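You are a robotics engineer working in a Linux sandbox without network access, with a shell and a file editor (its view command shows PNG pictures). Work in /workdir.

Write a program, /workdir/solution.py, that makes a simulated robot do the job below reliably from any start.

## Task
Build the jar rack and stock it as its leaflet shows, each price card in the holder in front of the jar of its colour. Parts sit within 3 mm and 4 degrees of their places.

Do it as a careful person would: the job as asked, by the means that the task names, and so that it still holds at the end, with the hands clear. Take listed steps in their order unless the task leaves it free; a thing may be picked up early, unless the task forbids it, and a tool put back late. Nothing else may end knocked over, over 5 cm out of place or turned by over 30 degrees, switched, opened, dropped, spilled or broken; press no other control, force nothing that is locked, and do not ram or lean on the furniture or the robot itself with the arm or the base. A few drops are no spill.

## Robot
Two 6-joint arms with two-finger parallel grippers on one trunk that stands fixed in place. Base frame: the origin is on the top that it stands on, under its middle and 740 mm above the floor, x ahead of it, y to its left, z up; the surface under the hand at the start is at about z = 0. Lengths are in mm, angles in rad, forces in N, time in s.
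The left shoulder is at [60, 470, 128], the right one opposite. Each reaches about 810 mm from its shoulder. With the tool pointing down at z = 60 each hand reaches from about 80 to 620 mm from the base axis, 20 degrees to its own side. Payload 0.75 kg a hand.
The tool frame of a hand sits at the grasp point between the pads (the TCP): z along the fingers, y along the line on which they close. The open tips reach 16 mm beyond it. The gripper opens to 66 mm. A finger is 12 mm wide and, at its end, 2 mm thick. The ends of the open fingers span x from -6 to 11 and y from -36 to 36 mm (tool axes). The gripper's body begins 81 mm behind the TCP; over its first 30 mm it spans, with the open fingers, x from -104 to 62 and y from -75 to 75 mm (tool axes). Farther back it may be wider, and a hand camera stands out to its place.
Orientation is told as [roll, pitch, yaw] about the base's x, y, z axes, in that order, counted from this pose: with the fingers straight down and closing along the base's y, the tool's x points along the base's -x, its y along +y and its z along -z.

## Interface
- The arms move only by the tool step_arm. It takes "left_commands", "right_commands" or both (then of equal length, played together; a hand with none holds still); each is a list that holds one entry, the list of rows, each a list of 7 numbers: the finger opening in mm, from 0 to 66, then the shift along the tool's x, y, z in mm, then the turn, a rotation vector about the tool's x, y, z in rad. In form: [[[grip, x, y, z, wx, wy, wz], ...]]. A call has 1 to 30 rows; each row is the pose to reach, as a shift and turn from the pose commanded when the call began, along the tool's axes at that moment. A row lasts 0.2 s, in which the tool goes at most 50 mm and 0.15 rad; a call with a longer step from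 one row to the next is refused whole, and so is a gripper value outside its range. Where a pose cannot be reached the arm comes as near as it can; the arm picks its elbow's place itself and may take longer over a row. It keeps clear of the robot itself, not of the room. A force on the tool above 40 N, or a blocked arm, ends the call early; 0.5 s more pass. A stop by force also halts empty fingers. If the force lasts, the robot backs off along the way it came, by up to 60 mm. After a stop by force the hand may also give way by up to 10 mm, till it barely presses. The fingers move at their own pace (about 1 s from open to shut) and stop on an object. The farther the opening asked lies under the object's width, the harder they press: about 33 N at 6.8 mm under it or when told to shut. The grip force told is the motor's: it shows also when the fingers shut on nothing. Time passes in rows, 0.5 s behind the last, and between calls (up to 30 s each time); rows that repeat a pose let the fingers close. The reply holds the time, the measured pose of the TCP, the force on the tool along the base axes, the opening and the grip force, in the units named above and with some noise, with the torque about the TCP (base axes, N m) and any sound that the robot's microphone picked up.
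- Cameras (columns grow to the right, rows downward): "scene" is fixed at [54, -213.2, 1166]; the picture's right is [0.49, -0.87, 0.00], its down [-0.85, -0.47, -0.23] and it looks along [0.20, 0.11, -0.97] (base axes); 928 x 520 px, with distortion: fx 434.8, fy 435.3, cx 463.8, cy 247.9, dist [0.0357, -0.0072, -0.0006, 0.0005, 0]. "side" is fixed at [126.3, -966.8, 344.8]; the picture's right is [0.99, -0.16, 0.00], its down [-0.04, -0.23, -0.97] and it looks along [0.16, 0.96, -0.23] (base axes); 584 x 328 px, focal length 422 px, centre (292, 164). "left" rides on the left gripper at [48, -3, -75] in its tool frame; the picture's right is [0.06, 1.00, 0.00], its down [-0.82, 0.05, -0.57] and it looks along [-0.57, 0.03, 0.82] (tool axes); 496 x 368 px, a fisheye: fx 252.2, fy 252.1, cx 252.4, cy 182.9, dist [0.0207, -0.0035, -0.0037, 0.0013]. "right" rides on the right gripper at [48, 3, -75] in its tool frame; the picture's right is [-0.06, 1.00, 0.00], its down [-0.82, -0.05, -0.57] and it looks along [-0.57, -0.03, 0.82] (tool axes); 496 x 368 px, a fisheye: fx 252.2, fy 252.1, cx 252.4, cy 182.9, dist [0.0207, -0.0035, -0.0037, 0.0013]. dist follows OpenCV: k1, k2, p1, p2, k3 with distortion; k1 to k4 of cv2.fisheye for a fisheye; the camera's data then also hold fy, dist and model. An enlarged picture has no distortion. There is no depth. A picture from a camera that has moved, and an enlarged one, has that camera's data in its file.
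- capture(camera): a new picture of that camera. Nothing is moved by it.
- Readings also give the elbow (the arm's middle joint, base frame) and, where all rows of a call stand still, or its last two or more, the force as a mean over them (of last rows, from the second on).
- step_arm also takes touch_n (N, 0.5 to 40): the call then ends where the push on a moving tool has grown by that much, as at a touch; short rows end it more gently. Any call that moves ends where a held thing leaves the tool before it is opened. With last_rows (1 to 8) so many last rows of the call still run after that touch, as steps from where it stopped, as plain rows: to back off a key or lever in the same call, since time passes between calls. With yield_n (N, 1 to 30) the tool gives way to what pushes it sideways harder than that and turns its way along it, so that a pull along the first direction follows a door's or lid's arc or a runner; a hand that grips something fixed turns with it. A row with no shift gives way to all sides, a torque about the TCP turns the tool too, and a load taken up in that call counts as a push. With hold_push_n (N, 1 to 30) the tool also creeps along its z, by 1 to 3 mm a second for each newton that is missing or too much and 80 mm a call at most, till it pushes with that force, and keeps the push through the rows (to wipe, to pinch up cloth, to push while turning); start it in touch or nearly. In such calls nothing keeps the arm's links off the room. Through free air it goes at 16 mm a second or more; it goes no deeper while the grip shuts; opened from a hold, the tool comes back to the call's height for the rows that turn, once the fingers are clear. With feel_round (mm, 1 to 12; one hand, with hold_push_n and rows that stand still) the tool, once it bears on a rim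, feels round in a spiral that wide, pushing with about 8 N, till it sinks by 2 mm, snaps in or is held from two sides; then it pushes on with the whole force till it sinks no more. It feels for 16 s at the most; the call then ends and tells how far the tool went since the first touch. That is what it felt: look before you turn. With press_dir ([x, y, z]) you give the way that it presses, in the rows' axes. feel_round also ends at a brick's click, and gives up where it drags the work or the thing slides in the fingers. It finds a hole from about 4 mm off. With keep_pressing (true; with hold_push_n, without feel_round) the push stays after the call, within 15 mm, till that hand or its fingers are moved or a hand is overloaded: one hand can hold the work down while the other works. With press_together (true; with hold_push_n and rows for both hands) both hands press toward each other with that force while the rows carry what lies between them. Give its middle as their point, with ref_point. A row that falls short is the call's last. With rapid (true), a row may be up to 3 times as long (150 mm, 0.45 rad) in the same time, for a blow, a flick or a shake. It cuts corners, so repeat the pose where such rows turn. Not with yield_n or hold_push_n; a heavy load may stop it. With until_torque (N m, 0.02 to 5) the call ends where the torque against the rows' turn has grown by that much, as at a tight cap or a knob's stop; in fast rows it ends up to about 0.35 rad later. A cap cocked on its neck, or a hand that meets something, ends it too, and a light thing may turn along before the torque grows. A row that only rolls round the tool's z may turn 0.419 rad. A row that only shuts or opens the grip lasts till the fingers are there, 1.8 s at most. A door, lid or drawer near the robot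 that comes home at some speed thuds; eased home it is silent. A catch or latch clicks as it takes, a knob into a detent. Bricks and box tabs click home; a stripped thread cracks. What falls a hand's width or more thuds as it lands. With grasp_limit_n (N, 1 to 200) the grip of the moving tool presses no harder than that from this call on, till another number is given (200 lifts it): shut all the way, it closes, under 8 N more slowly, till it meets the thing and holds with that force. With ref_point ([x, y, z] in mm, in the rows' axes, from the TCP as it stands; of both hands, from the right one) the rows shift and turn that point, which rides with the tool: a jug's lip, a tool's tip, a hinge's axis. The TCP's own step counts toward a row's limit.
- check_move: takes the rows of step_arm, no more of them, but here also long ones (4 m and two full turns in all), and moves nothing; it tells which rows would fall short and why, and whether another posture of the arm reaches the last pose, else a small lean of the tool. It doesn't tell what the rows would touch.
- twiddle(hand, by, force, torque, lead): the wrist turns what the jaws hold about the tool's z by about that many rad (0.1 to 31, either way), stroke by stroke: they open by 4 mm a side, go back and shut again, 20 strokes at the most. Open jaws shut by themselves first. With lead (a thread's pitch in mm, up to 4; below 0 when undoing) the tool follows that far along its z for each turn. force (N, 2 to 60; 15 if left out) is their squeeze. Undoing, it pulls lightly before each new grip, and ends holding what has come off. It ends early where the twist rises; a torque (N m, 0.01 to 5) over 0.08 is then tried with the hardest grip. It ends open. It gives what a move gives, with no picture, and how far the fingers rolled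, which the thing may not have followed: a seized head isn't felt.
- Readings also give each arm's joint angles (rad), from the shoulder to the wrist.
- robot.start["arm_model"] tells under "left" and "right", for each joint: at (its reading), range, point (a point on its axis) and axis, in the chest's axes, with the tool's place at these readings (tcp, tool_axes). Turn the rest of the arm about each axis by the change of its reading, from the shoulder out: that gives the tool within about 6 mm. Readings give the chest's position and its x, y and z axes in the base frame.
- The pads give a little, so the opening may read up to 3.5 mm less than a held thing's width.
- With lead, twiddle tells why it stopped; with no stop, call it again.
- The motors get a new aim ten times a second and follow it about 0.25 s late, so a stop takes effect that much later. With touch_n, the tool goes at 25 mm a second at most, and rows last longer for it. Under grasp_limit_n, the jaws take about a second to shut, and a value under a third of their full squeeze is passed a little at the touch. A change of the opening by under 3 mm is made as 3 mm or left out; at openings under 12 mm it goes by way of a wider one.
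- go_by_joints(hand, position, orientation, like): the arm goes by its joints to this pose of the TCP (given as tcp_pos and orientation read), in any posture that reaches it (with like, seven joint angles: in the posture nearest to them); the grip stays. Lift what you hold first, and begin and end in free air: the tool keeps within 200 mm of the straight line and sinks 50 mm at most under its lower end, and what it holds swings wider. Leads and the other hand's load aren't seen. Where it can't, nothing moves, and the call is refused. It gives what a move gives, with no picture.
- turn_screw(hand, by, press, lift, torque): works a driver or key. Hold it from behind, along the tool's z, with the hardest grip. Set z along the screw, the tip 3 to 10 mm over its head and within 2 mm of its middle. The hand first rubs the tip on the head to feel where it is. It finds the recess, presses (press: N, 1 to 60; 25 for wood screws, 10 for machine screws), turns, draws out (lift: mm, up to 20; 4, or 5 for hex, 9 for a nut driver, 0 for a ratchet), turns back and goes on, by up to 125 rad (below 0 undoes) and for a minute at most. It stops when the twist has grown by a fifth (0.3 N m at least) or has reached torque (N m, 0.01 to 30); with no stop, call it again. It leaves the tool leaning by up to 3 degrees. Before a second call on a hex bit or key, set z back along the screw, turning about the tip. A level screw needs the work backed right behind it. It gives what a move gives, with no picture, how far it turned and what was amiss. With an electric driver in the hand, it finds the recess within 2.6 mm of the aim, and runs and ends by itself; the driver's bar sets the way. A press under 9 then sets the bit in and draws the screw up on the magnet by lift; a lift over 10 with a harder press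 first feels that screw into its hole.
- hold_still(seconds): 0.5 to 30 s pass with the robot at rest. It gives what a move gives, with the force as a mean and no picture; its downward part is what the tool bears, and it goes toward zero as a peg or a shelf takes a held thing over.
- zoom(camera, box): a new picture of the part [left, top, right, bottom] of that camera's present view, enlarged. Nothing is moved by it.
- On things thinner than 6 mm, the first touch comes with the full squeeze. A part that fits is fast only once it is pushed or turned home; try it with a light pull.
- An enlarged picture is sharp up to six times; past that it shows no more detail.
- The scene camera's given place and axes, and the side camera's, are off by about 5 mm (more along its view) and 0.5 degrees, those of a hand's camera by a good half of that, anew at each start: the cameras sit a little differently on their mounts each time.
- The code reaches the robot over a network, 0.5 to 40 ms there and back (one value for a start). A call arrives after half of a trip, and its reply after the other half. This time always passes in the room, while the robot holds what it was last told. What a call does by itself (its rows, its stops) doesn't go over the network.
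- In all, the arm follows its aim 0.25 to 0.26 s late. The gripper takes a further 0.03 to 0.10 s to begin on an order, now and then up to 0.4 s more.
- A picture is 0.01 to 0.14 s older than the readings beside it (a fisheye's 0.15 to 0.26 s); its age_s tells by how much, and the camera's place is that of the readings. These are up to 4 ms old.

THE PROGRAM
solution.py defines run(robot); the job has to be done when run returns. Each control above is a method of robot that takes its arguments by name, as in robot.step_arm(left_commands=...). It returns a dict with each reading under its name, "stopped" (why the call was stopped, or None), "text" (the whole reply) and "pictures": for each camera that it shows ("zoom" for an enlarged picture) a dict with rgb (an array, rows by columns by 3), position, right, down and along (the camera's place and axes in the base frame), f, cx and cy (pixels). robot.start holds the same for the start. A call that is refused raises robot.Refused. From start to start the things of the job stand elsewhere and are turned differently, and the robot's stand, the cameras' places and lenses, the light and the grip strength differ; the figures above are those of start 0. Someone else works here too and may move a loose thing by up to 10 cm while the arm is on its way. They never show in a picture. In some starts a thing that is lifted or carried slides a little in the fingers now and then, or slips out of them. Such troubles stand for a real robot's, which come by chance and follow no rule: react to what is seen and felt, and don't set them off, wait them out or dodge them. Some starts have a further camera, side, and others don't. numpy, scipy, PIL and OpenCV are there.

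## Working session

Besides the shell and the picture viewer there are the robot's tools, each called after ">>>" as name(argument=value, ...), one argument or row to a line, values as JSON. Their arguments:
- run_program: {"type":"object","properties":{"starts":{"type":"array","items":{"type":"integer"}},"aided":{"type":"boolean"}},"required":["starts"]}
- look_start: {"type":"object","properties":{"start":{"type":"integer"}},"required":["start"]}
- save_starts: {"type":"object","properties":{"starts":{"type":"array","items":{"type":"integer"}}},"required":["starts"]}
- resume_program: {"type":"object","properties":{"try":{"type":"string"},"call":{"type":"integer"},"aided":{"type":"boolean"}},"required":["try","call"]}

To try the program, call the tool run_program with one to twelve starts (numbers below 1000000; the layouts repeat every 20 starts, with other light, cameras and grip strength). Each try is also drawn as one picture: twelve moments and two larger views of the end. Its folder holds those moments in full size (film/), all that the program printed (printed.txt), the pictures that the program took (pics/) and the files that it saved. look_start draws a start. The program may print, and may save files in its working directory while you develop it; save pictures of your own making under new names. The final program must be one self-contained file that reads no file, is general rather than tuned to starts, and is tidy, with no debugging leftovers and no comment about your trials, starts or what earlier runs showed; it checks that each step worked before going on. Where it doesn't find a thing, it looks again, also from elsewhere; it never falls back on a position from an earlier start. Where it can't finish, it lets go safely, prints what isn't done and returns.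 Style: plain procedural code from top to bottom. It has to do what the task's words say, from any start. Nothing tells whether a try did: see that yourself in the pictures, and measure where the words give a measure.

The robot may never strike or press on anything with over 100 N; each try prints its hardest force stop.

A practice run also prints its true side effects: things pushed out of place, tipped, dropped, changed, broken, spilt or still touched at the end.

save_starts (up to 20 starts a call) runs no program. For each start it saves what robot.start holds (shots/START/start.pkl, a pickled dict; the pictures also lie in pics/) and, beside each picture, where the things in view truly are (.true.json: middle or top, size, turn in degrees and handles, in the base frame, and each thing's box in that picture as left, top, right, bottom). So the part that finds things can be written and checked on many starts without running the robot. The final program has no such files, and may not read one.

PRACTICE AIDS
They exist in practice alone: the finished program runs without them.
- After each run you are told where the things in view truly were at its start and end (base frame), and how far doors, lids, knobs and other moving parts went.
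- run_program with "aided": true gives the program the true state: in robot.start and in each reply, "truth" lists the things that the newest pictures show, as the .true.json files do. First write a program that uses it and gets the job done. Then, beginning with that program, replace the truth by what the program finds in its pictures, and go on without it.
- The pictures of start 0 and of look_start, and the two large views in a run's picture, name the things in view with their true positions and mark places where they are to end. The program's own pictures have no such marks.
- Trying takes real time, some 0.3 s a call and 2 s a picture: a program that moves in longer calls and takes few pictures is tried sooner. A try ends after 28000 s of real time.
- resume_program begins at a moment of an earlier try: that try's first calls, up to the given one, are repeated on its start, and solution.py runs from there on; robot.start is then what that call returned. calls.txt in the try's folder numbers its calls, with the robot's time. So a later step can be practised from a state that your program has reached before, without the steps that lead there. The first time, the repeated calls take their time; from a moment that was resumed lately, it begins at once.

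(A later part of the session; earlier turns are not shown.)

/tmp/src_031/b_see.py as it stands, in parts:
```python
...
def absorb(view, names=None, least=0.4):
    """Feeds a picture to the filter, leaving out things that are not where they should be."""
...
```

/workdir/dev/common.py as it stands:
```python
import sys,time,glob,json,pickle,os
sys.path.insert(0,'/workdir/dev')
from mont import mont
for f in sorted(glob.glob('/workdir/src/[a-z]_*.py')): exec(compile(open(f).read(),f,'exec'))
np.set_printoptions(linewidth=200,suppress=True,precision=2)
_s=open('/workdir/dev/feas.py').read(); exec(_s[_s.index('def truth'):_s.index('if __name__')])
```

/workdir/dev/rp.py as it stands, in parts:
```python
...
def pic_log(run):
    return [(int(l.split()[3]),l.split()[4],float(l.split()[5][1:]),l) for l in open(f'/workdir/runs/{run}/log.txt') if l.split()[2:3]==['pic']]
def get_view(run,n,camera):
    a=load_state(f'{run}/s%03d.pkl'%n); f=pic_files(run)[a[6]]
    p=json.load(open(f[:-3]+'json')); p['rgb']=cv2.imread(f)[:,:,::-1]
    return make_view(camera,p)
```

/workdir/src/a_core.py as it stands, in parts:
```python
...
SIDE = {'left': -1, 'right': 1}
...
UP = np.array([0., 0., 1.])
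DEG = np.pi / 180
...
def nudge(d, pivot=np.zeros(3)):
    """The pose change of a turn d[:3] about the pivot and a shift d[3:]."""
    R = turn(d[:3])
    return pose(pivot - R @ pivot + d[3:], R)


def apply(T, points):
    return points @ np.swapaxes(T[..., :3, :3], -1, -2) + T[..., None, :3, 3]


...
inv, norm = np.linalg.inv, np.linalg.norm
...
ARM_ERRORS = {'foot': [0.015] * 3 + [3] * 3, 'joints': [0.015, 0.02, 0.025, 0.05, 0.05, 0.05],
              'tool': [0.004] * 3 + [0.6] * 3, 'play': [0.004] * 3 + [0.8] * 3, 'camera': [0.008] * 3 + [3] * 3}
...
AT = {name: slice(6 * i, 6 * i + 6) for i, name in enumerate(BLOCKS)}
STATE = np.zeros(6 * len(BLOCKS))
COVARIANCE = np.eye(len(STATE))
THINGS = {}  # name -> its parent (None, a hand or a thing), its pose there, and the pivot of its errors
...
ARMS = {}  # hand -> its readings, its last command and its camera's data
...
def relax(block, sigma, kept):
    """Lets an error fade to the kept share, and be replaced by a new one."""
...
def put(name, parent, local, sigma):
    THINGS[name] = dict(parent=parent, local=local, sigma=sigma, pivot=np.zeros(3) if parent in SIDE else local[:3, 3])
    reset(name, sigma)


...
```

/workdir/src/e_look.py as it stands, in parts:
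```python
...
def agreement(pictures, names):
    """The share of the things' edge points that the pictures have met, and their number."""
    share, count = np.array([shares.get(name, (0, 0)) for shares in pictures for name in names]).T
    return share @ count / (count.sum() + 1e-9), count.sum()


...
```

```bash
cd /workdir/dev; cat > t51.py <<'EOF'
from rp import *
def log(*a): pass
sig=eval(sys.argv[1]); out=[]
for run in sys.argv[2:]:
    L=open(f'/workdir/runs/{run}/log.txt').read().split('\n')
    for i,l in enumerate(L):
        w=l.split()
        if w[2:3]==['seated'] and w[4]=='jar' and float(w[5])>0.4:
            name=w[3]+' jar'; pics=[]; j=i-2
            while L[j].split()[2] in('pic','move'):
                if L[j].split()[2]=='pic': pics.insert(0,(int(L[j].split()[3]),L[j].split()[4]))
                j-=1
            pics=pics[-5:]; S=None; seen=[]
            for n,cam in pics:
                v=get_view(run,n,cam)
                if S is None: put(name,THINGS[name]['parent'],THINGS[name]['local'],np.array(sig))
                else:
                    moved=[h for h in SIDE if np.abs(ARMS[h]['q']-S[2][h]).sum()>0.05]
                    STATE[:],COVARIANCE[:]=S[:2]
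                    for h in moved: relax(h+' play',ARM_ERRORS['play'],0.1)
                seen.append(absorb(v)); S=STATE.copy(),COVARIANCE.copy(),{h:ARMS[h]['q'] for h in SIDE}
            s=STATE[AT[name]]; e=nudge(s)
            lid=apply(e,UP[None]*56)[0]-UP*56
            out.append((*agreement(seen,[name]),norm(s[:2])/DEG,norm(lid[:2]),lid[2],norm(s[3:5]),np.sqrt(np.diag(COVARIANCE)[AT[name]][:2].max())/DEG))
            if out[-1][2]>4 or abs(lid[2])>2 or out[-1][3]>3: print(run,w[0],name,len(pics),np.round(out[-1],2),flush=True)
np.set_printoptions(precision=2)
print(len(out)); print(np.percentile(out,[5,50,90,97,100],axis=0))
EOF
export OMP_NUM_THREADS=1; (python3 t51.py "[0.08,0.08,0.01,2.5,2.5,1.5]" 033_start{7,9,10,5} 031_start{40,42} > /tmp/o1 &  python3 t51.py "[0.08,0.08,0.01,2.5,2.5,1.5]" 031_start{44,45,46,50,51} > /tmp/o2; wait); cat /tmp/o1 /tmp/o2
```

```text
   0    0    pic 1 left f408 panel2 0.86/55 base 0.83/11 shelf2 0.87/108 shelf1 0.92/40 purplejar 0.83/51 yellowjar 0.67/4
   0    0    pic 2 right f781 panelst 0.92/38 panel2 0.82/112 sign 0.91/4 base 0.78/9 shelf2 0.86/148 shelf1 0.92/57 purplejar 0.86/30
   0    0    pic 3 scene f2554 panel2 0.56/67 base 0.76/257 shelf2 0.81/109 shelf1 0.62/118 purplejar 0.60/24
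   0    0    pic 4 left f872 panel1 0.23/4 panel2 0.88/27 cardst 0.85/33 base 0.82/37 shelf2 0.84/111 shelf1 0.87/54 purplejar 0.86/25 pinkjar 0.80/20 bluejar 0.75/5 redjar 0.78/6 yellowjar 0.81/12 greenjar 0.91/8 pinkcard 0.46/5 bluecard 0.70/12 greencard 0.84/15
   0    1    pic 5 right f411 panel2 0.79/13 cardst 0.40/4 base 0.81/60 shelf2 0.84/100 shelf1 0.90/83 purplejar 0.47/7 pinkjar 0.85/46 yellowjar 0.93/3
   0    1    pic 6 left f369 panel1 0.84/61 base 0.87/22 shelf2 0.88/83 shelf1 0.89/68 pinkjar 0.76/5 bluejar 0.88/61
   0    1    pic 7 right f1003 panel1 0.83/44 base 0.74/27 shelf2 0.84/107 shelf1 0.90/34 pinkjar 0.85/34 bluejar 0.90/47
   0    1    pic 8 scene f2554 panel1 0.72/22 base 0.71/204 shelf2 0.93/120 shelf1 0.66/191 pinkjar 0.57/31 bluejar 0.58/5
   0    1    pic 9 left f1058 panel2 0.61/6 cardst 0.85/19 sign 0.94/15 shelf2 0.81/51 shelf1 0.79/95 purplejar 0.79/6 pinkjar 0.88/23 redjar 0.81/37 greenjar 0.64/5 greencard 0.92/6
   0    1    pic 10 right f499 panel2 0.87/24 signst 0.92/7 shelf2 0.90/102 shelf1 0.78/151 redjar 0.87/48
033_start7 495 red jar 2 [ 0.85 84.6  11.3   4.07  0.52  6.99  0.59]
   0    1    pic 11 left f1078 cardst 0.85/33 signst 0.59/5 sign 0.93/14 shelf2 0.86/56 shelf1 0.64/96 bluejar 0.85/11 redjar 0.53/20 yellowjar 0.87/21 bluecard 0.89/10 greencard 0.90/4
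   0    1    pic 12 right f452 panel1 0.68/12 base 0.60/163 shelf2 0.90/106 shelf1 0.57/161 yellowjar 0.88/49
   0    1    pic 13 scene f2554 panel1 0.62/15 signst 0.69/21 sign 0.74/13 base 0.70/182 shelf2 0.91/198 shelf1 0.75/162 purplejar 0.63/33 pinkjar 0.71/32 bluejar 0.85/30 redjar 0.70/6 yellowjar 0.86/26
   0    2    pic 14 left f551 panel1 0.85/39 base 0.64/30 shelf2 0.51/40 shelf1 0.89/132 yellowjar 0.84/5 greenjar 0.65/24
   0    2    pic 15 right f441 panel1 0.59/20 base 0.57/113 shelf2 0.86/82 shelf1 0.83/135 yellowjar 0.81/4 greenjar 0.89/63
   0    2    pic 16 scene f2557 signst 0.67/13 sign 0.74/9 base 0.81/190 shelf2 0.93/64 shelf1 0.54/96 pinkjar 0.54/22 yellowjar 0.80/26 greenjar 0.57/6
   0    2    pic 17 left f506 panel2 0.91/52 shelf2 0.83/87 shelf1 0.93/30 purplejar 0.87/45 yellowjar 0.86/16 greenjar 0.91/10
   0    2    pic 18 scene f4132 panel2 0.83/92 base 0.41/50 shelf2 0.74/133 shelf1 0.83/37 purplejar 0.75/45 greenjar 0.90/6
   0    2    pic 19 left f1295 panel2 0.94/7 base 0.56/7 shelf2 0.90/143 purplejar 0.82/8 pinkjar 0.91/39 yellowjar 0.93/11
   0    2    pic 20 right f444 panel1 0.90/8 base 0.90/45 shelf2 0.78/88 shelf1 0.88/90 purplejar 0.80/12 pinkjar 0.82/47
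   0    2    pic 21 scene f4136 panel1 0.69/6 base 0.39/56 shelf2 0.79/61 shelf1 0.78/100 pinkjar 0.00/10
   0    2    pic 22 left f371 panel1 0.89/52 base 0.89/27 shelf2 0.85/87 shelf1 0.91/71 pinkjar 0.84/16 bluejar 0.88/45
   0    3    pic 23 right f1086 panel1 0.89/75 shelf2 0.69/45 shelf1 0.86/38 purplejar 0.91/6 pinkjar 0.91/21 bluejar 0.82/37
   0    3    pic 24 right f402 panel2 0.77/11 signst 0.91/36 shelf2 0.77/56 shelf1 0.87/143 redjar 0.92/62
   0    3    pic 25 scene f4136 panel2 0.84/64 signst 0.00/9 base 0.34/105 shelf2 0.69/123 shelf1 0.83/127 purplejar 0.64/47 pinkjar 0.68/22 redjar 0.86/32
033_start9 486 red jar 2 [ 0.9  93.8   4.6   0.36  2.07  4.23  0.76]
   0    3    pic 26 left f370 base 0.68/55 shelf2 0.90/128 shelf1 0.82/119 redjar 0.77/8 yellowjar 0.72/58
   0    3    pic 27 scene f4136 panel2 0.76/19 base 0.32/79 shelf2 0.67/120 shelf1 0.81/155 purplejar 0.67/33 pinkjar 0.67/48 bluejar 0.73/22 redjar 0.74/26 yellowjar 0.73/44
033_start9 568 yellow jar 2 [  0.72 102.     5.34   0.19   1.05   5.3    0.77]
   0    3    pic 28 left f1287 panel1 0.76/74 base 0.73/54 shelf2 0.62/134 shelf1 0.81/187 yellowjar 0.84/13 greenjar 0.88/43
   0    3    pic 29 right f370 panel1 0.65/18 base 0.55/181 shelf2 0.85/63 shelf1 0.57/121 greenjar 0.85/50
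   0    4    pic 30 right f414 panel2 0.84/50 base 0.82/42 shelf2 0.86/84 shelf1 0.88/61 purplejar 0.85/67 yellowjar 0.91/5
   0    4    pic 31 scene f3584 panel2 0.67/46 base 0.76/70 shelf2 0.81/119 shelf1 0.94/63 purplejar 0.60/42 yellowjar 0.90/37
   0    4    pic 32 right f366 panel1 0.86/25 base 0.88/25 shelf2 0.92/114 shelf1 0.89/121 purplejar 0.82/25 pinkjar 0.84/40
   0    4    pic 33 left f424 panel1 0.81/60 panel2 0.90/5 base 0.85/80 shelf2 0.75/107 shelf1 0.82/82 pinkjar 0.77/8 bluejar 0.83/38
   0    4    pic 34 right f1208 panel1 0.90/80 base 0.84/17 shelf2 0.91/129 shelf1 0.89/20 pinkjar 0.88/41 bluejar 0.91/40
   0    4    pic 35 right f420 panel2 0.80/19 base 0.84/131 shelf2 0.76/87 shelf1 0.84/118 redjar 0.89/43
   0    4    pic 36 scene f3580 panel2 0.81/31 signst 0.91/10 base 0.71/83 shelf2 0.79/94 shelf1 0.91/97 purplejar 0.61/8 pinkjar 0.80/39 bluejar 0.68/16 yellowjar 0.83/11
033_start10 671 red jar 2 [ 0.87 45.2   2.35  1.43 -3.45  0.87  0.58]
   0    4    pic 37 left f1006 panel2 0.87/26 base 0.76/78 shelf2 0.83/63 shelf1 0.90/140 redjar 0.91/18 yellowjar 0.86/5
   0    4    pic 38 right f402 panel2 0.78/18 base 0.85/130 shelf2 0.67/92 shelf1 0.83/118 redjar 0.86/43
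   0    4    pic 39 scene f3584 panel2 0.81/31 signst 0.91/13 base 0.62/80 shelf2 0.80/94 shelf1 0.92/96 purplejar 0.72/6 pinkjar 0.79/39 bluejar 0.64/14 yellowjar 0.86/10
   0    5    pic 40 right f498 base 0.52/95 shelf2 0.88/137 shelf1 0.92/130 yellowjar 0.90/69
   0    5    pic 41 scene f3584 panel1 0.57/20 panel2 0.45/38 sign 0.87/28 base 0.73/187 shelf2 0.74/116 shelf1 0.88/275 purplejar 0.71/43 pinkjar 0.82/42 bluejar 0.71/28 redjar 0.73/38 yellowjar 0.85/40
033_start10 775 yellow jar 2 [  0.88 108.8    5.42   0.72   0.61   4.59   0.93]
   0    5    pic 42 left f924 panel1 0.87/48 base 0.89/56 shelf2 0.61/98 shelf1 0.89/176 yellowjar 0.88/17 greenjar 0.81/30
   0    5    pic 43 right f453 panel1 0.64/21 base 0.73/170 shelf2 0.79/83 shelf1 0.56/151 yellowjar 0.69/7 greenjar 0.79/60
   0    5    pic 44 left f805 panel2 0.90/112 cardst 0.73/17 base 0.87/16 shelf2 0.88/88 shelf1 0.93/24 purplejar 0.92/35 bluejar 0.86/5 redjar 0.92/10 yellowjar 0.88/13 greencard 0.83/11
   0    5    pic 45 right f472 panel1 0.83/8 panel2 0.88/40 shelf2 0.81/153 purplejar 0.93/10
   0    5    pic 46 scene f2660 panel1 0.83/9 panel2 0.85/43 cardst 0.89/29 signst 0.64/38 sign 0.91/20 base 0.61/78 shelf2 0.73/110 shelf1 0.90/119 purplejar 0.62/31 bluejar 0.82/27 greenjar 0.53/14
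   0    5    pic 47 left f1131 panel2 0.86/31 base 0.72/10 shelf2 0.83/119 shelf1 0.85/33 purplejar 0.92/20 pinkjar 0.89/22 bluejar 0.82/4 redjar 0.93/4 yellowjar 0.90/15
   0    5    pic 48 right f383 panelst 0.86/73 panel1 0.77/12 signst 0.70/14 sign 0.87/26 base 0.83/48 shelf2 0.86/83 shelf1 0.91/83 purplejar 0.74/18 pinkjar 0.80/39
   0    6    pic 49 scene f2660 panel1 0.83/41 panel2 0.69/12 signst 0.79/68 sign 0.70/42 base 0.62/53 shelf2 0.83/48 shelf1 0.89/83
   0    6    pic 50 left f356 panel1 0.77/27 cardst 0.89/11 signst 0.73/23 sign 0.87/25 base 0.90/37 shelf2 0.80/102 shelf1 0.86/89 pinkjar 0.77/13 bluejar 0.80/39
   0    6    pic 51 right f1121 panel1 0.85/84 shelf2 0.85/107 shelf1 0.93/16 pinkjar 0.88/29 bluejar 0.88/36
   0    6    pic 52 scene f2665 panelst 0.84/3 panel1 0.86/23 panel2 0.76/29 signst 0.84/50 sign 0.79/24 base 0.68/33 shelf2 0.65/87 shelf1 0.89/121 purplejar 0.56/31 pinkjar 0.60/31 bluejar 0.40/8
   0    6    pic 53 right f455 panel2 0.65/21 base 0.87/123 shelf2 0.67/95 shelf1 0.75/120 redjar 0.87/42
   0    6    pic 54 scene f2665 panel1 0.80/13 panel2 0.73/48 cardst 0.83/35 sign 0.92/51 base 0.74/19 shelf2 0.67/89 shelf1 0.80/136 purplejar 0.58/15 pinkjar 0.68/31 bluejar 0.80/26 redjar 0.74/10 bluecard 0.78/13 greencard 0.82/12
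033_start5 570 red jar 2 [ 0.85 52.    2.03  2.43 -4.45  0.56  0.55]
   0    6    pic 55 right f448 panel2 0.67/18 base 0.90/122 shelf2 0.60/83 shelf1 0.78/114 redjar 0.87/45
   0    6    pic 56 scene f2660 panel1 0.80/13 panel2 0.67/45 cardst 0.87/41 sign 0.90/63 base 0.75/18 shelf2 0.68/87 shelf1 0.84/124 purplejar 0.54/10 pinkjar 0.63/31 bluejar 0.74/25 redjar 0.12/9 bluecard 0.78/13 greencard 0.79/17
033_start5 600 red jar 2 [ 0.74 54.    4.27  0.42  0.2   4.57  0.57]
   0    6    pic 57 left f1050 signst 0.46/47 sign 0.73/36 base 0.74/10 shelf2 0.91/107 shelf1 0.86/150 pinkjar 0.45/21 redjar 0.82/11 yellowjar 0.90/40
   0    7    pic 58 right f424 panel1 0.84/12 signst 0.56/11 sign 0.68/16 base 0.43/113 shelf2 0.73/116 shelf1 0.91/166 yellowjar 0.87/58
   0    7    pic 59 scene f2662 panelst 0.89/14 panel1 0.82/51 panel2 0.51/29 signst 0.72/34 sign 0.67/46 base 0.57/49 shelf2 0.77/121 shelf1 0.82/164 purplejar 0.58/31 pinkjar 0.65/31 bluejar 0.77/30 redjar 0.82/19 yellowjar 0.82/28
   0    7    pic 60 left f366 panel1 0.53/21 sign 0.93/14 base 0.40/93 shelf2 0.74/128 shelf1 0.66/111 yellowjar 0.88/16 greenjar 0.82/59
   0    7    pic 61 scene f2667 panelst 0.76/12 panel1 0.77/49 panel2 0.31/15 signst 0.81/72 sign 0.82/100 base 0.56/33 shelf2 0.82/99 shelf1 0.82/150 purplejar 0.64/28 pinkjar 0.63/31 bluejar 0.75/30 redjar 0.56/30 yellowjar 0.87/29 greenjar 0.88/28
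   0    7    pic 62 left f436 panel2 0.89/48 sign 0.92/40 base 0.65/11 shelf2 0.78/202 shelf1 0.91/62 purplejar 0.90/31 yellowjar 0.94/7 purplecard 0.86/35 pinkcard 0.91/18
   0    7    pic 63 scene f2548 panel1 0.84/13 panel2 0.86/34 signst 0.83/133 sign 0.87/199 base 0.76/50 shelf2 0.75/177 shelf1 0.79/131 purplejar 0.56/9 yellowjar 0.87/28 purplecard 0.82/9 pinkcard 0.90/29 bluecard 0.78/32 yellowcard 0.91/25 greencard 0.75/31
   0    8    pic 64 left f434 sign 0.86/41 shelf2 0.67/177 shelf1 0.90/47 pinkjar 0.87/30 purplecard 0.80/12 pinkcard 0.88/30 bluecard 0.94/14
   0    8    pic 65 scene f2548 panel1 0.75/33 panel2 0.77/49 signst 0.89/36 sign 0.86/256 base 0.67/70 shelf2 0.82/192 shelf1 0.87/109 purplejar 0.75/15 pinkjar 0.89/10 yellowjar 0.85/19 purplecard 0.84/14 pinkcard 0.93/8 bluecard 0.76/28 redcard 0.80/14 greencard 0.80/10
   0    8    pic 66 left f512 panel1 0.79/45 sign 0.74/44 shelf2 0.73/113 shelf1 0.85/73 pinkjar 0.72/3 bluejar 0.69/47 bluecard 0.13/25 yellowcard 0.72/5 greencard 0.22/27
   0    8    pic 67 scene f2545 panel1 0.81/38 panel2 0.85/28 sign 0.85/225 base 0.66/75 shelf2 0.80/169 shelf1 0.89/30 purplejar 0.75/11 pinkjar 0.65/17 bluejar 0.80/9 purplecard 0.08/11 pinkcard 0.13/19 bluecard 0.21/4
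031_start40 918 blue jar 2 [ 0.71 55.6   7.26  0.8  -0.25  7.03  1.18]
   0    9    pic 68 left f417 panel2 0.77/31 base 0.75/115 shelf2 0.56/79 shelf1 0.75/195 redjar 0.84/38 purplecard 0.71/33 redcard 0.16/32 yellowcard 0.07/18
   0    9    pic 69 right f1306 panel2 0.81/39 sign 0.71/17 shelf2 0.38/53 shelf1 0.61/86 purplejar 0.69/21 redjar 0.84/41 purplecard 0.13/31 redcard 0.42/18 yellowcard 0.39/39
   0    9    pic 70 scene f2548 panel1 0.87/3 panel2 0.66/38 signst 0.82/39 sign 0.86/163 base 0.65/12 shelf2 0.77/112 shelf1 0.72/142 purplejar 0.71/18 pinkjar 0.69/19 bluejar 0.34/13 redjar 0.57/9 yellowjar 0.87/9 purplecard 0.08/17 pinkcard 0.08/22 bluecard 0.16/24 redcard 0.79/7 yellowcard 0.56/28 greencard 0.12/31
   0    9    pic 71 left f468 base 0.89/102 shelf2 0.80/81 shelf1 0.67/163 yellowjar 0.89/41 pinkcard 0.55/21 redcard 0.17/12 yellowcard 0.02/28 greencard 0.09/13
   0   10    pic 72 right f1440 sign 0.73/53 shelf1 0.92/4 purplejar 0.91/14 pinkjar 0.88/26 yellowjar 0.85/34 pinkcard 0.00/22 yellowcard 0.29/18 greencard 0.86/33
   0   10    pic 73 scene f2550 panel1 0.83/22 panel2 0.44/20 sign 0.88/159 base 0.84/31 shelf2 0.76/143 shelf1 0.78/127 purplejar 0.76/19 pinkjar 0.76/18 bluejar 0.59/20 redjar 0.79/20 yellowjar 0.80/14 purplecard 0.12/17 pinkcard 0.26/18 bluecard 0.08/24 redcard 0.74/14 yellowcard 0.76/7 greencard 0.15/29
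   0   10    pic 74 left f417 panel1 0.84/26 base 0.83/135 shelf2 0.62/71 shelf1 0.73/178 greenjar 0.81/36 bluecard 0.48/34 yellowcard 0.05/13 greencard 0.19/29
   0   10    pic 75 right f1459 panel1 0.81/32 sign 0.93/67 base 0.86/14 shelf2 0.75/68 shelf1 0.83/89 bluejar 0.58/37 yellowjar 0.79/13 greenjar 0.79/30 pinkcard 0.23/9 bluecard 0.12/22 yellowcard 0.85/19 greencard 0.12/15
   0   11    pic 76 right f1260 panelst 0.45/7 panel2 0.82/16 signst 0.79/30 sign 0.91/160 base 0.58/10 shelf2 0.77/107 shelf1 0.90/17 purplejar 0.89/31 pinkjar 0.65/14 redjar 0.76/31 purplecard 0.17/22 redcard 0.45/9
   0   11    pic 77 scene f2550 panel1 0.84/13 panel2 0.68/39 signst 0.83/150 sign 0.84/113 base 0.77/9 shelf2 0.72/61 shelf1 0.79/83 purplejar 0.75/19 pinkjar 0.83/8 bluejar 0.76/5 redjar 0.80/19 yellowjar 0.16/12 purplecard 0.14/18 pinkcard 0.28/11 bluecard 0.13/7 redcard 0.76/17 yellowcard 0.49/17 greencard 0.10/9
   0   11    pic 78 left f546 sign 0.90/35 shelf2 0.82/36 pinkjar 0.93/5 pinkcard 0.44/5 bluecard 0.30/24
   0   11    pic 79 right f1284 panel2 0.94/4 sign 0.92/150 base 0.46/4 shelf2 0.75/144 shelf1 0.74/56 purplejar 0.87/16 pinkjar 0.86/27 bluejar 0.72/15 redjar 0.76/32 yellowjar 0.84/33 purplecard 0.24/22 pinkcard 0.10/20 bluecard 0.25/10 redcard 0.74/20 yellowcard 0.86/12
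   0   11    pic 80 scene f2548 panel1 0.85/19 panel2 0.74/39 signst 0.86/53 sign 0.83/114 base 0.78/32 shelf2 0.76/76 shelf1 0.83/97 purplejar 0.72/19 pinkjar 0.83/8 bluejar 0.83/6 redjar 0.81/19 yellowjar 0.27/13 purplecard 0.15/18 pinkcard 0.16/11 bluecard 0.00/7 redcard 0.73/17 yellowcard 0.58/16 greencard 0.10/9
   0   11    pic 81 left f495 sign 0.84/48 base 0.93/17 shelf2 0.66/74 bluejar 0.93/17 greenjar 0.83/25 pinkcard 0.71/5 bluecard 0.42/42
   0   12    pic 82 right f1224 panel1 0.79/45 sign 0.89/150 base 0.83/18 shelf2 0.81/137 shelf1 0.81/91 pinkjar 0.89/11 bluejar 0.53/34 yellowjar 0.82/22 greenjar 0.83/27 pinkcard 0.14/20 bluecard 0.13/20 yellowcard 0.88/10 greencard 0.13/13
   0   12    pic 83 left f529 panel2 0.90/5 signst 0.78/19 base 0.77/65 shelf1 0.67/38 redcard 0.17/21 yellowcard 0.06/26
   0   12    pic 84 right f1419 panelst 0.58/43 panel2 0.92/5 sign 0.90/80 shelf2 0.54/63 shelf1 0.80/39 purplejar 0.84/30 pinkjar 0.87/28 redjar 0.81/33 yellowjar 0.85/20 purplecard 0.16/24 pinkcard 0.01/19 redcard 0.31/20
   0   12    pic 85 scene f2548 panelst 0.70/6 panel2 0.79/39 signst 0.84/111 sign 0.83/110 base 0.70/6 shelf2 0.74/50 shelf1 0.81/74 purplejar 0.70/19 pinkjar 0.83/9 redjar 0.72/18 yellowjar 0.33/13 purplecard 0.07/17 pinkcard 0.21/11 redcard 0.71/18 yellowcard 0.58/16 greencard 0.10/9
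   0   12    pic 86 left f491 panel2 0.89/4 signst 0.81/13 base 0.76/112 shelf2 0.52/14 shelf1 0.72/88 pinkcard 0.91/4 redcard 0.23/19 yellowcard 0.08/34 greencard 0.34/13
   0   12    pic 87 right f1481 sign 0.91/70 shelf2 0.57/48 shelf1 0.70/60 pinkjar 0.83/29 bluejar 0.66/28 redjar 0.85/15 yellowjar 0.84/36 greenjar 0.83/14 purplecard 0.16/8 pinkcard 0.13/23 bluecard 0.19/12 redcard 0.42/23 yellowcard 0.77/21 greencard 0.24/7
< truncated lines 96-212 >
...    7    pic 46 right f339 base 0.47/12 shelf2 0.49/68 shelf1 0.58/59 redjar 0.85/19 yellowjar 0.85/22 greenjar 0.74/15 purplecard 0.73/8 pinkcard 0.92/22 bluecard 0.83/10 redcard 0.78/15 yellowcard 0.72/16 greencard 0.64/10
   0    7    pic 47 scene f2695 panel1 0.54/5 panel2 0.65/25 signst 0.64/16 sign 0.69/103 base 0.74/261 shelf2 0.84/214 shelf1 0.56/208 purplejar 0.66/31 pinkjar 0.71/30 bluejar 0.77/16 redjar 0.87/30 yellowjar 0.81/28 greenjar 0.75/28 purplecard 0.86/41 pinkcard 0.81/41 bluecard 0.84/42 redcard 0.80/26 yellowcard 0.77/25 greencard 0.72/11
   0    7    pic 48 right f422 panel1 0.58/17 base 0.73/18 shelf2 0.40/83 shelf1 0.57/107 yellowjar 0.81/9 greenjar 0.89/56 pinkcard 0.88/10 bluecard 0.87/46 yellowcard 0.75/14 greencard 0.69/34
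   0    7    pic 49 scene f2695 panel1 0.81/55 signst 0.70/34 sign 0.69/103 base 0.73/168 shelf2 0.86/203 shelf1 0.58/143 purplejar 0.67/17 pinkjar 0.73/30 bluejar 0.74/29 yellowjar 0.79/29 greenjar 0.77/28 purplecard 0.90/7 pinkcard 0.82/41 bluecard 0.81/42 yellowcard 0.77/25 greencard 0.71/11
   0    7    pic 50 left f1423 panel2 0.86/42 sign 0.74/53 shelf2 0.70/104 purplejar 0.88/23 purplecard 0.93/28 pinkcard 0.89/44
   0    8    pic 51 right f462 panel2 0.77/23 sign 0.88/11 shelf2 0.79/103 shelf1 0.91/71 purplejar 0.87/57 purplecard 0.75/40 redcard 0.67/27 yellowcard 0.66/8
   0    8    pic 52 scene f4120 panel2 0.66/18 sign 0.77/100 base 0.51/49 shelf2 0.58/80 shelf1 0.60/99 purplejar 0.64/23 bluejar 0.89/3 yellowjar 0.85/31 purplecard 0.84/11 pinkcard 0.91/33 bluecard 0.82/8 redcard 0.82/10 yellowcard 0.72/37 greencard 0.62/14
   0    8    pic 53 left f1377 panel2 0.91/17 sign 0.74/40 shelf2 0.57/92 purplejar 0.94/15 pinkjar 0.92/41 pinkcard 0.82/11 bluecard 0.94/67
   0    8    pic 54 right f409 sign 0.88/40 base 0.54/19 shelf2 0.76/109 shelf1 0.90/64 purplejar 0.90/4 pinkjar 0.85/48 purplecard 0.79/11 pinkcard 0.86/26 bluecard 0.75/6 yellowcard 0.46/24 greencard 0.79/22
   0    8    pic 55 scene f4120 panel1 0.63/17 panel2 0.75/33 sign 0.75/118 base 0.40/68 shelf2 0.53/81 shelf1 0.43/115 purplejar 0.66/24 pinkjar 0.58/14 purplecard 0.61/5 bluecard 0.78/34 yellowcard 0.55/30 greencard 0.76/37
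   0    8    pic 56 left f1194 panel1 0.85/32 sign 0.86/38 shelf2 0.84/63 pinkjar 0.72/15 bluejar 0.95/22 bluecard 0.92/40
   0    8    pic 57 right f399 panel1 0.89/57 sign 0.84/37 base 0.59/8 shelf2 0.59/102 shelf1 0.92/64 pinkjar 0.75/13 bluejar 0.78/37 pinkcard 0.19/14 bluecard 0.73/28
   0    8    pic 58 scene f4124 panel1 0.68/64 signst 0.82/6 sign 0.69/77 base 0.56/93 shelf2 0.49/61 shelf1 0.63/62 pinkjar 0.64/7 bluejar 0.53/8 bluecard 0.68/18 greencard 0.42/8
   0    8    pic 59 left f761 panel2 0.88/21 base 0.68/80 shelf2 0.67/58 shelf1 0.82/124 redjar 0.91/27 yellowjar 0.89/5 pinkcard 0.49/6 redcard 0.87/26 yellowcard 0.94/48
   0    9    pic 60 right f420 panel2 0.76/30 base 0.79/110 shelf2 0.71/67 shelf1 0.69/181 redjar 0.86/37 purplecard 0.79/34 redcard 0.87/31 yellowcard 0.90/14
   0    9    pic 61 scene f4120 panel2 0.70/42 signst 0.82/32 sign 0.77/89 base 0.50/70 shelf2 0.46/96 shelf1 0.59/106 purplejar 0.66/32 pinkjar 0.81/27 redjar 0.68/26 yellowjar 0.80/31 purplecard 0.71/28 pinkcard 0.30/33 redcard 0.70/19 yellowcard 0.74/37 greencard 0.15/16
   0    9    pic 62 right f398 base 0.57/9 shelf2 0.35/82 shelf1 0.76/113 redjar 0.92/4 yellowjar 0.86/51 purplecard 0.77/9 pinkcard 0.14/51 bluecard 0.80/4 redcard 0.75/11 yellowcard 0.71/34 greencard 0.55/4
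   0    9    pic 63 scene f4120 panel2 0.76/60 signst 0.83/59 sign 0.79/112 base 0.50/65 shelf2 0.46/135 shelf1 0.55/107 purplejar 0.74/32 pinkjar 0.82/27 bluejar 0.79/28 redjar 0.81/21 yellowjar 0.81/18 purplecard 0.77/28 pinkcard 0.52/26 bluecard 0.80/33 redcard 0.65/16 yellowcard 0.62/11 greencard 0.51/35
031_start50 689 yellow jar 2 [ 0.84 68.8   5.44  0.45  0.82  5.57  0.95]
   0    9    pic 64 left f1295 panel1 0.88/52 base 0.86/61 shelf2 0.85/138 shelf1 0.84/183 yellowjar 0.87/18 greenjar 0.90/42 pinkcard 0.82/7 bluecard 0.86/19 yellowcard 0.84/8 greencard 0.87/37
   0    9    pic 65 right f469 panel1 0.93/8 signst 0.81/14 shelf2 0.47/35 shelf1 0.81/50 bluejar 0.84/25 yellowjar 0.86/4 greenjar 0.89/37 pinkcard 0.30/4 bluecard 0.72/24 yellowcard 0.86/9 greencard 0.64/13
   0    9    pic 66 right f712 panel2 0.86/36 sign 0.91/39 base 0.74/5 shelf2 0.75/220 purplejar 0.89/23 pinkjar 0.83/7 redjar 0.89/18 purplecard 0.90/38 pinkcard 0.22/5
   0   10    pic 67 scene f4124 panel2 0.79/62 sign 0.81/94 base 0.55/76 shelf2 0.57/111 shelf1 0.57/121 purplejar 0.72/30 pinkjar 0.83/26 redjar 0.70/25 yellowjar 0.75/28 greenjar 0.70/20 purplecard 0.76/28 pinkcard 0.55/27 bluecard 0.84/8 redcard 0.76/35 yellowcard 0.71/37 greencard 0.67/14
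   0   10    pic 68 right f588 sign 0.85/59 shelf2 0.74/157 shelf1 0.93/16 purplejar 0.91/18 pinkjar 0.93/32 redjar 0.87/13 yellowjar 0.77/18 purplecard 0.93/14 pinkcard 0.21/25 bluecard 0.81/6
   0   10    pic 69 scene f4120 panel1 0.52/20 panel2 0.78/37 sign 0.79/117 base 0.52/103 shelf2 0.42/122 shelf1 0.52/144 purplejar 0.69/29 pinkjar 0.79/26 bluejar 0.73/32 redjar 0.70/16 yellowjar 0.73/28 greenjar 0.63/28 purplecard 0.74/28 pinkcard 0.55/27 bluecard 0.69/26 redcard 0.80/23 yellowcard 0.67/37 greencard 0.53/33
   0   10    pic 70 scene f4120 panel1 0.63/65 signst 0.90/16 sign 0.78/95 base 0.50/113 shelf2 0.47/97 shelf1 0.58/110 pinkjar 0.76/26 bluejar 0.72/29 yellowjar 0.60/14 greenjar 0.64/26 pinkcard 0.55/27 bluecard 0.72/26 yellowcard 0.75/19 greencard 0.57/33
   0   10    pic 71 right f802 panel2 0.81/43 base 0.84/76 shelf2 0.81/164 shelf1 0.55/135 redjar 0.90/48 yellowjar 0.77/9 purplecard 0.86/42 pinkcard 0.56/3 redcard 0.79/23 yellowcard 0.77/15
   0   10    pic 72 scene f4120 panel2 0.76/66 signst 0.81/38 sign 0.80/86 base 0.54/74 shelf2 0.57/105 shelf1 0.56/117 purplejar 0.70/30 pinkjar 0.85/26 redjar 0.85/28 yellowjar 0.75/27 greenjar 0.76/10 purplecard 0.74/33 pinkcard 0.56/27 redcard 0.75/36 yellowcard 0.67/37 greencard 0.59/10
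031_start50 750 red jar 2 [ 0.88 76.2   5.38  0.76 -0.11  4.54  0.58]
   0   10    pic 73 right f661 base 0.79/141 shelf2 0.73/135 shelf1 0.40/102 redjar 0.89/11 yellowjar 0.90/41 greenjar 0.90/7 purplecard 0.91/15 pinkcard 0.13/26 bluecard 0.93/7 yellowcard 0.79/30 greencard 0.76/21
   0   11    pic 74 scene f4116 panel2 0.80/57 signst 0.80/80 sign 0.82/103 base 0.52/91 shelf2 0.53/131 shelf1 0.56/152 purplejar 0.72/29 pinkjar 0.83/26 bluejar 0.66/25 redjar 0.74/25 yellowjar 0.72/27 greenjar 0.67/27 purplecard 0.77/28 pinkcard 0.58/30 bluecard 0.71/25 redcard 0.76/35 yellowcard 0.71/37 greencard 0.55/33
   0   11    pic 75 right f683 base 0.79/127 shelf2 0.69/123 shelf1 0.39/98 yellowjar 0.87/42 greenjar 0.83/11 pinkcard 0.25/24 bluecard 0.92/7 yellowcard 0.79/30 greencard 0.73/24
   0   11    pic 76 scene f4120 panel1 0.65/62 signst 0.85/41 sign 0.77/98 base 0.38/76 shelf2 0.49/114 shelf1 0.61/121 purplejar 0.71/4 pinkjar 0.83/26 bluejar 0.63/27 yellowjar 0.67/28 greenjar 0.63/26 purplecard 0.72/4 pinkcard 0.59/30 bluecard 0.74/28 yellowcard 0.69/37 greencard 0.56/33
   0   11    pic 77 right f367 panel2 0.77/25 sign 0.88/37 base 0.62/4 shelf2 0.78/175 shelf1 0.94/51 purplejar 0.89/36 purplecard 0.71/30 pinkcard 0.56/16
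   0   11    pic 78 scene f3973 panel2 0.65/69 sign 0.33/130 base 0.52/49 shelf2 0.34/43 shelf1 0.78/36 purplejar 0.75/10 purplecard 0.83/8
   0   11    pic 79 right f366 panel1 0.85/5 panel2 0.94/8 sign 0.94/61 base 0.86/58 shelf2 0.59/76 shelf1 0.83/62 purplejar 0.61/6 pinkjar 0.75/62 purplecard 0.77/9 pinkcard 0.03/28 bluecard 0.69/5 redcard 0.70/4 yellowcard 0.48/21 greencard 0.69/19
   0   12    pic 80 scene f3973 panel1 0.92/8 sign 0.44/174 base 0.41/67 shelf2 0.45/57 shelf1 0.61/79 purplejar 0.59/18 pinkjar 0.84/28 purplecard 0.74/29 pinkcard 0.15/34 redcard 0.89/35 yellowcard 0.93/6
   0   12    pic 81 right f359 panel1 0.76/33 sign 0.91/57 base 0.13/7 shelf2 0.57/81 shelf1 0.74/85 pinkjar 0.68/10 bluejar 0.92/42 pinkcard 0.58/8 bluecard 0.76/31 greencard 0.56/17
   0   12    pic 82 scene f3973 panel1 0.72/97 sign 0.54/168 base 0.39/61 shelf2 0.47/81 shelf1 0.59/137 pinkjar 0.80/22 bluejar 0.68/30 pinkcard 0.17/33 bluecard 0.66/39 yellowcard 0.85/37 greencard 0.69/20
031_start51 736 blue jar 2 [ 0.82 71.2   5.02  1.15  0.87  4.64  0.58]
   0   12    pic 83 right f366 panel2 0.77/26 base 0.83/110 shelf2 0.72/68 shelf1 0.65/121 redjar 0.89/37 purplecard 0.86/33 redcard 0.81/32 yellowcard 0.91/15
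   0   12    pic 84 scene f3973 panel2 0.49/68 sign 0.34/146 base 0.56/13 shelf2 0.33/77 shelf1 0.65/75 purplejar 0.70/26 pinkjar 0.82/9 redjar 0.64/7 pinkcard 0.06/13 redcard 0.93/7
   0   13    pic 85 right f370 shelf2 0.35/80 shelf1 0.77/114 redjar 0.59/4 yellowjar 0.87/51 purplecard 0.91/5 pinkcard 0.00/45 bluecard 0.89/5 redcard 0.88/5 yellowcard 0.67/31 greencard 0.72/7
   0   13    pic 86 scene f3973 sign 0.37/156 base 0.77/15 shelf2 0.39/63 shelf1 0.70/43 purplejar 0.62/17 pinkjar 0.76/29 bluejar 0.63/11 redjar 0.69/18 yellowjar 0.78/12 purplecard 0.63/18 pinkcard 0.22/24 bluecard 0.68/26 redcard 0.83/30 yellowcard 0.93/5
   0   13    pic 87 right f369 panel1 0.51/17 cardst 0.60/7 base 0.20/5 shelf2 0.25/83 shelf1 0.74/105 yellowjar 0.67/4 greenjar 0.86/47 pinkcard 0.33/6 bluecard 0.74/46 yellowcard 0.92/4 greencard 0.70/34
   0   13    pic 88 scene f3973 panel1 0.71/90 sign 0.55/166 base 0.37/45 shelf2 0.50/84 shelf1 0.64/67 pinkjar 0.75/20 bluejar 0.77/29 yellowjar 0.61/19 greenjar 0.73/16 pinkcard 0.23/22 bluecard 0.53/27 yellowcard 0.80/31 greencard 0.72/14
   0   14    pic 89 scene f3977 panel2 0.68/66 sign 0.45/147 base 0.54/27 shelf2 0.45/79 shelf1 0.69/120 purplejar 0.77/29 pinkjar 0.70/10 redjar 0.76/25 yellowjar 0.74/7 purplecard 0.64/24 redcard 0.83/38 yellowcard 0.93/9
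031_start51 838 purple jar 1 [ 0.77 28.6   4.06  1.19 -0.64  4.3   0.98]
   0   14    pic 90 scene f3977 panel1 0.93/8 sign 0.45/151 base 0.37/68 shelf2 0.42/64 shelf1 0.63/80 purplejar 0.53/18 pinkjar 0.83/29 bluejar 0.61/8 redjar 0.83/21 yellowjar 0.67/25 greenjar 0.73/7 purplecard 0.67/22 pinkcard 0.24/24 bluecard 0.00/5 redcard 0.85/35 yellowcard 0.83/38 greencard 0.68/7
031_start51 839 pink jar 1 [ 0.83 29.    4.74  0.47 -0.87  5.06  0.79]
   0   14    pic 91 scene f3973 panel1 0.69/90 sign 0.59/165 base 0.43/60 shelf2 0.51/84 shelf1 0.60/69 pinkjar 0.77/21 bluejar 0.72/29 yellowjar 0.64/23 greenjar 0.67/17 pinkcard 0.24/22 bluecard 0.56/27 yellowcard 0.81/34 greencard 0.80/15
   0   14    pic 92 right f231 shelf2 0.51/36 shelf1 0.71/46 bluejar 0.69/6 redjar 0.86/14 yellowjar 0.71/13 greenjar 0.82/17 purplecard 0.56/5 pinkcard 0.15/18 bluecard 0.82/11 redcard 0.74/10 yellowcard 0.51/3 greencard 0.39/7
   0   14    pic 93 scene f3973 panel2 0.67/54 sign 0.36/153 base 0.44/9 shelf2 0.42/62 shelf1 0.66/106 purplejar 0.68/29 pinkjar 0.78/15 redjar 0.73/25 yellowjar 0.73/9 purplecard 0.63/25 pinkcard 0.16/6 redcard 0.85/38 yellowcard 0.93/17
   0   15    pic 94 right f215 shelf2 0.48/38 shelf1 0.69/50 bluejar 0.69/7 redjar 0.87/13 yellowjar 0.81/11 greenjar 0.70/21 purplecard 0.59/5 pinkcard 0.16/18 bluecard 0.80/16 redcard 0.64/10 yellowcard 0.54/3 greencard 0.36/12
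   0   15    pic 95 scene f3977 sign 0.39/159 base 0.31/13 shelf2 0.44/63 shelf1 0.64/78 purplejar 0.64/16 pinkjar 0.78/29 bluejar 0.52/13 redjar 0.78/18 yellowjar 0.63/25 greenjar 0.59/9 purplecard 0.68/18 pinkcard 0.25/23 bluecard 0.43/11 redcard 0.82/29 yellowcard 0.80/38 greencard 0.72/12
   0   15    pic 96 right f372 panel1 0.57/19 cardst 0.85/7 base 0.34/5 shelf2 0.23/84 shelf1 0.74/105 yellowjar 0.76/4 greenjar 0.81/47 pinkcard 0.30/6 bluecard 0.75/45 yellowcard 0.86/4 greencard 0.68/33
   0   16    pic 97 scene f3977 panel1 0.71/90 sign 0.52/166 base 0.36/44 shelf2 0.48/83 shelf1 0.64/66 pinkjar 0.84/20 bluejar 0.63/29 yellowjar 0.59/20 greenjar 0.79/17 pinkcard 0.22/22 bluecard 0.55/26 yellowcard 0.80/32 greencard 0.79/15
   0   16    pic 98 right f390 sign 0.94/61 shelf2 0.73/82 shelf1 0.93/39 purplejar 0.79/7 pinkjar 0.88/46 bluejar 0.63/8 yellowjar 0.82/23 pinkcard 0.75/34
   0   16    pic 99 scene f3973 panel1 0.93/6 sign 0.53/162 base 0.41/65 shelf2 0.50/64 shelf1 0.72/48 purplejar 0.66/18 pinkjar 0.77/31 bluejar 0.62/8 redjar 0.81/24 yellowjar 0.72/21 purplecard 0.60/19 pinkcard 0.82/23 bluecard 0.00/6 redcard 0.82/37 yellowcard 0.76/19
   0   16    pic 100 right f212 panel2 0.88/20 sign 0.91/78 shelf2 0.90/15 shelf1 0.91/15 purplejar 0.92/18 pinkjar 0.89/18 yellowjar 0.85/7 pinkcard 0.62/14
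   0   16    pic 101 scene f3973 panel2 0.69/78 sign 0.50/156 base 0.49/27 shelf2 0.43/77 shelf1 0.73/96 purplejar 0.71/29 pinkjar 0.67/9 redjar 0.79/26 purplecard 0.60/20 redcard 0.83/39
   0   16    pic 102 right f390 sign 0.94/61 shelf2 0.76/82 shelf1 0.92/39 purplejar 0.79/7 pinkjar 0.90/46 bluejar 0.75/8 yellowjar 0.86/22 pinkcard 0.78/33
   0   16    pic 103 scene f3977 panel1 0.93/6 sign 0.44/164 base 0.43/64 shelf2 0.47/61 shelf1 0.70/48 purplejar 0.67/18 pinkjar 0.77/31 bluejar 0.71/8 redjar 0.79/24 yellowjar 0.67/21 purplecard 0.57/18 pinkcard 0.86/23 bluecard 0.00/6 redcard 0.85/37 yellowcard 0.75/19
031_start51 963 pink jar 2 [ 0.85 77.6   4.23  0.77  0.05  3.47  0.53]
   0   16    pic 104 right f220 panel1 0.74/24 signst 0.90/31 sign 0.91/72 shelf2 0.91/22 shelf1 0.91/16 pinkjar 0.89/17 bluejar 0.93/18 pinkcard 0.59/12
   0   16    pic 105 scene f3973 panel1 0.70/98 sign 0.62/173 base 0.44/59 shelf2 0.55/82 shelf1 0.75/88 pinkjar 0.76/21 bluejar 0.84/29 yellowjar 0.65/20 greenjar 0.80/17 pinkcard 0.84/22 bluecard 0.51/28 yellowcard 0.76/19 greencard 0.52/9
   0   17    pic 106 right f698 base 0.00/14 shelf2 0.23/24 shelf1 0.54/94 redjar 0.43/4 yellowjar 0.85/23 pinkcard 0.83/17 redcard 0.85/28 yellowcard 0.58/14
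   0   17    pic 107 scene f3977 panel2 0.67/64 sign 0.37/161 base 0.44/9 shelf2 0.44/64 shelf1 0.71/83 purplejar 0.72/29 pinkjar 0.60/15 redjar 0.85/26 yellowjar 0.81/4 purplecard 0.59/20 pinkcard 0.84/7 redcard 0.83/39 yellowcard 0.93/3
   0   17    pic 108 right f658 base 0.08/21 shelf2 0.27/68 shelf1 0.64/172 yellowjar 0.86/59 pinkcard 0.78/42 redcard 0.78/15 yellowcard 0.67/45 greencard 0.61/15
   0   17    pic 109 scene f3973 sign 0.38/168 base 0.67/12 shelf2 0.50/62 shelf1 0.77/44 purplejar 0.68/16 pinkjar 0.72/29 bluejar 0.69/13 redjar 0.73/18 yellowjar 0.71/21 purplecard 0.60/17 pinkcard 0.85/23 bluecard 0.43/13 redcard 0.80/30 yellowcard 0.74/20
031_start51 969 yellow jar 2 [ 0.82 79.8   4.19  0.51  0.53  3.6   0.9 ]
   0   17    pic 110 scene f3977 panel1 0.68/98 sign 0.52/166 base 0.43/50 shelf2 0.55/81 shelf1 0.73/88 pinkjar 0.76/19 bluejar 0.73/29 yellowjar 0.72/19 greenjar 0.75/17 pinkcard 0.83/21 bluecard 0.53/27 yellowcard 0.69/19 greencard 0.47/10
55
[[  0.69  28.88   0.73   0.28  -0.87   0.55   0.37]
 [  0.82  58.     2.97   0.76   0.12   2.84   0.67]
 [  0.87  84.4    4.59   1.19   0.85   4.6    1.42]
 [  0.89  95.24   5.4    1.34   1.46   5.28   1.56]
 [  0.9  103.     7.35   1.51   2.3    6.83   1.75]]
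```

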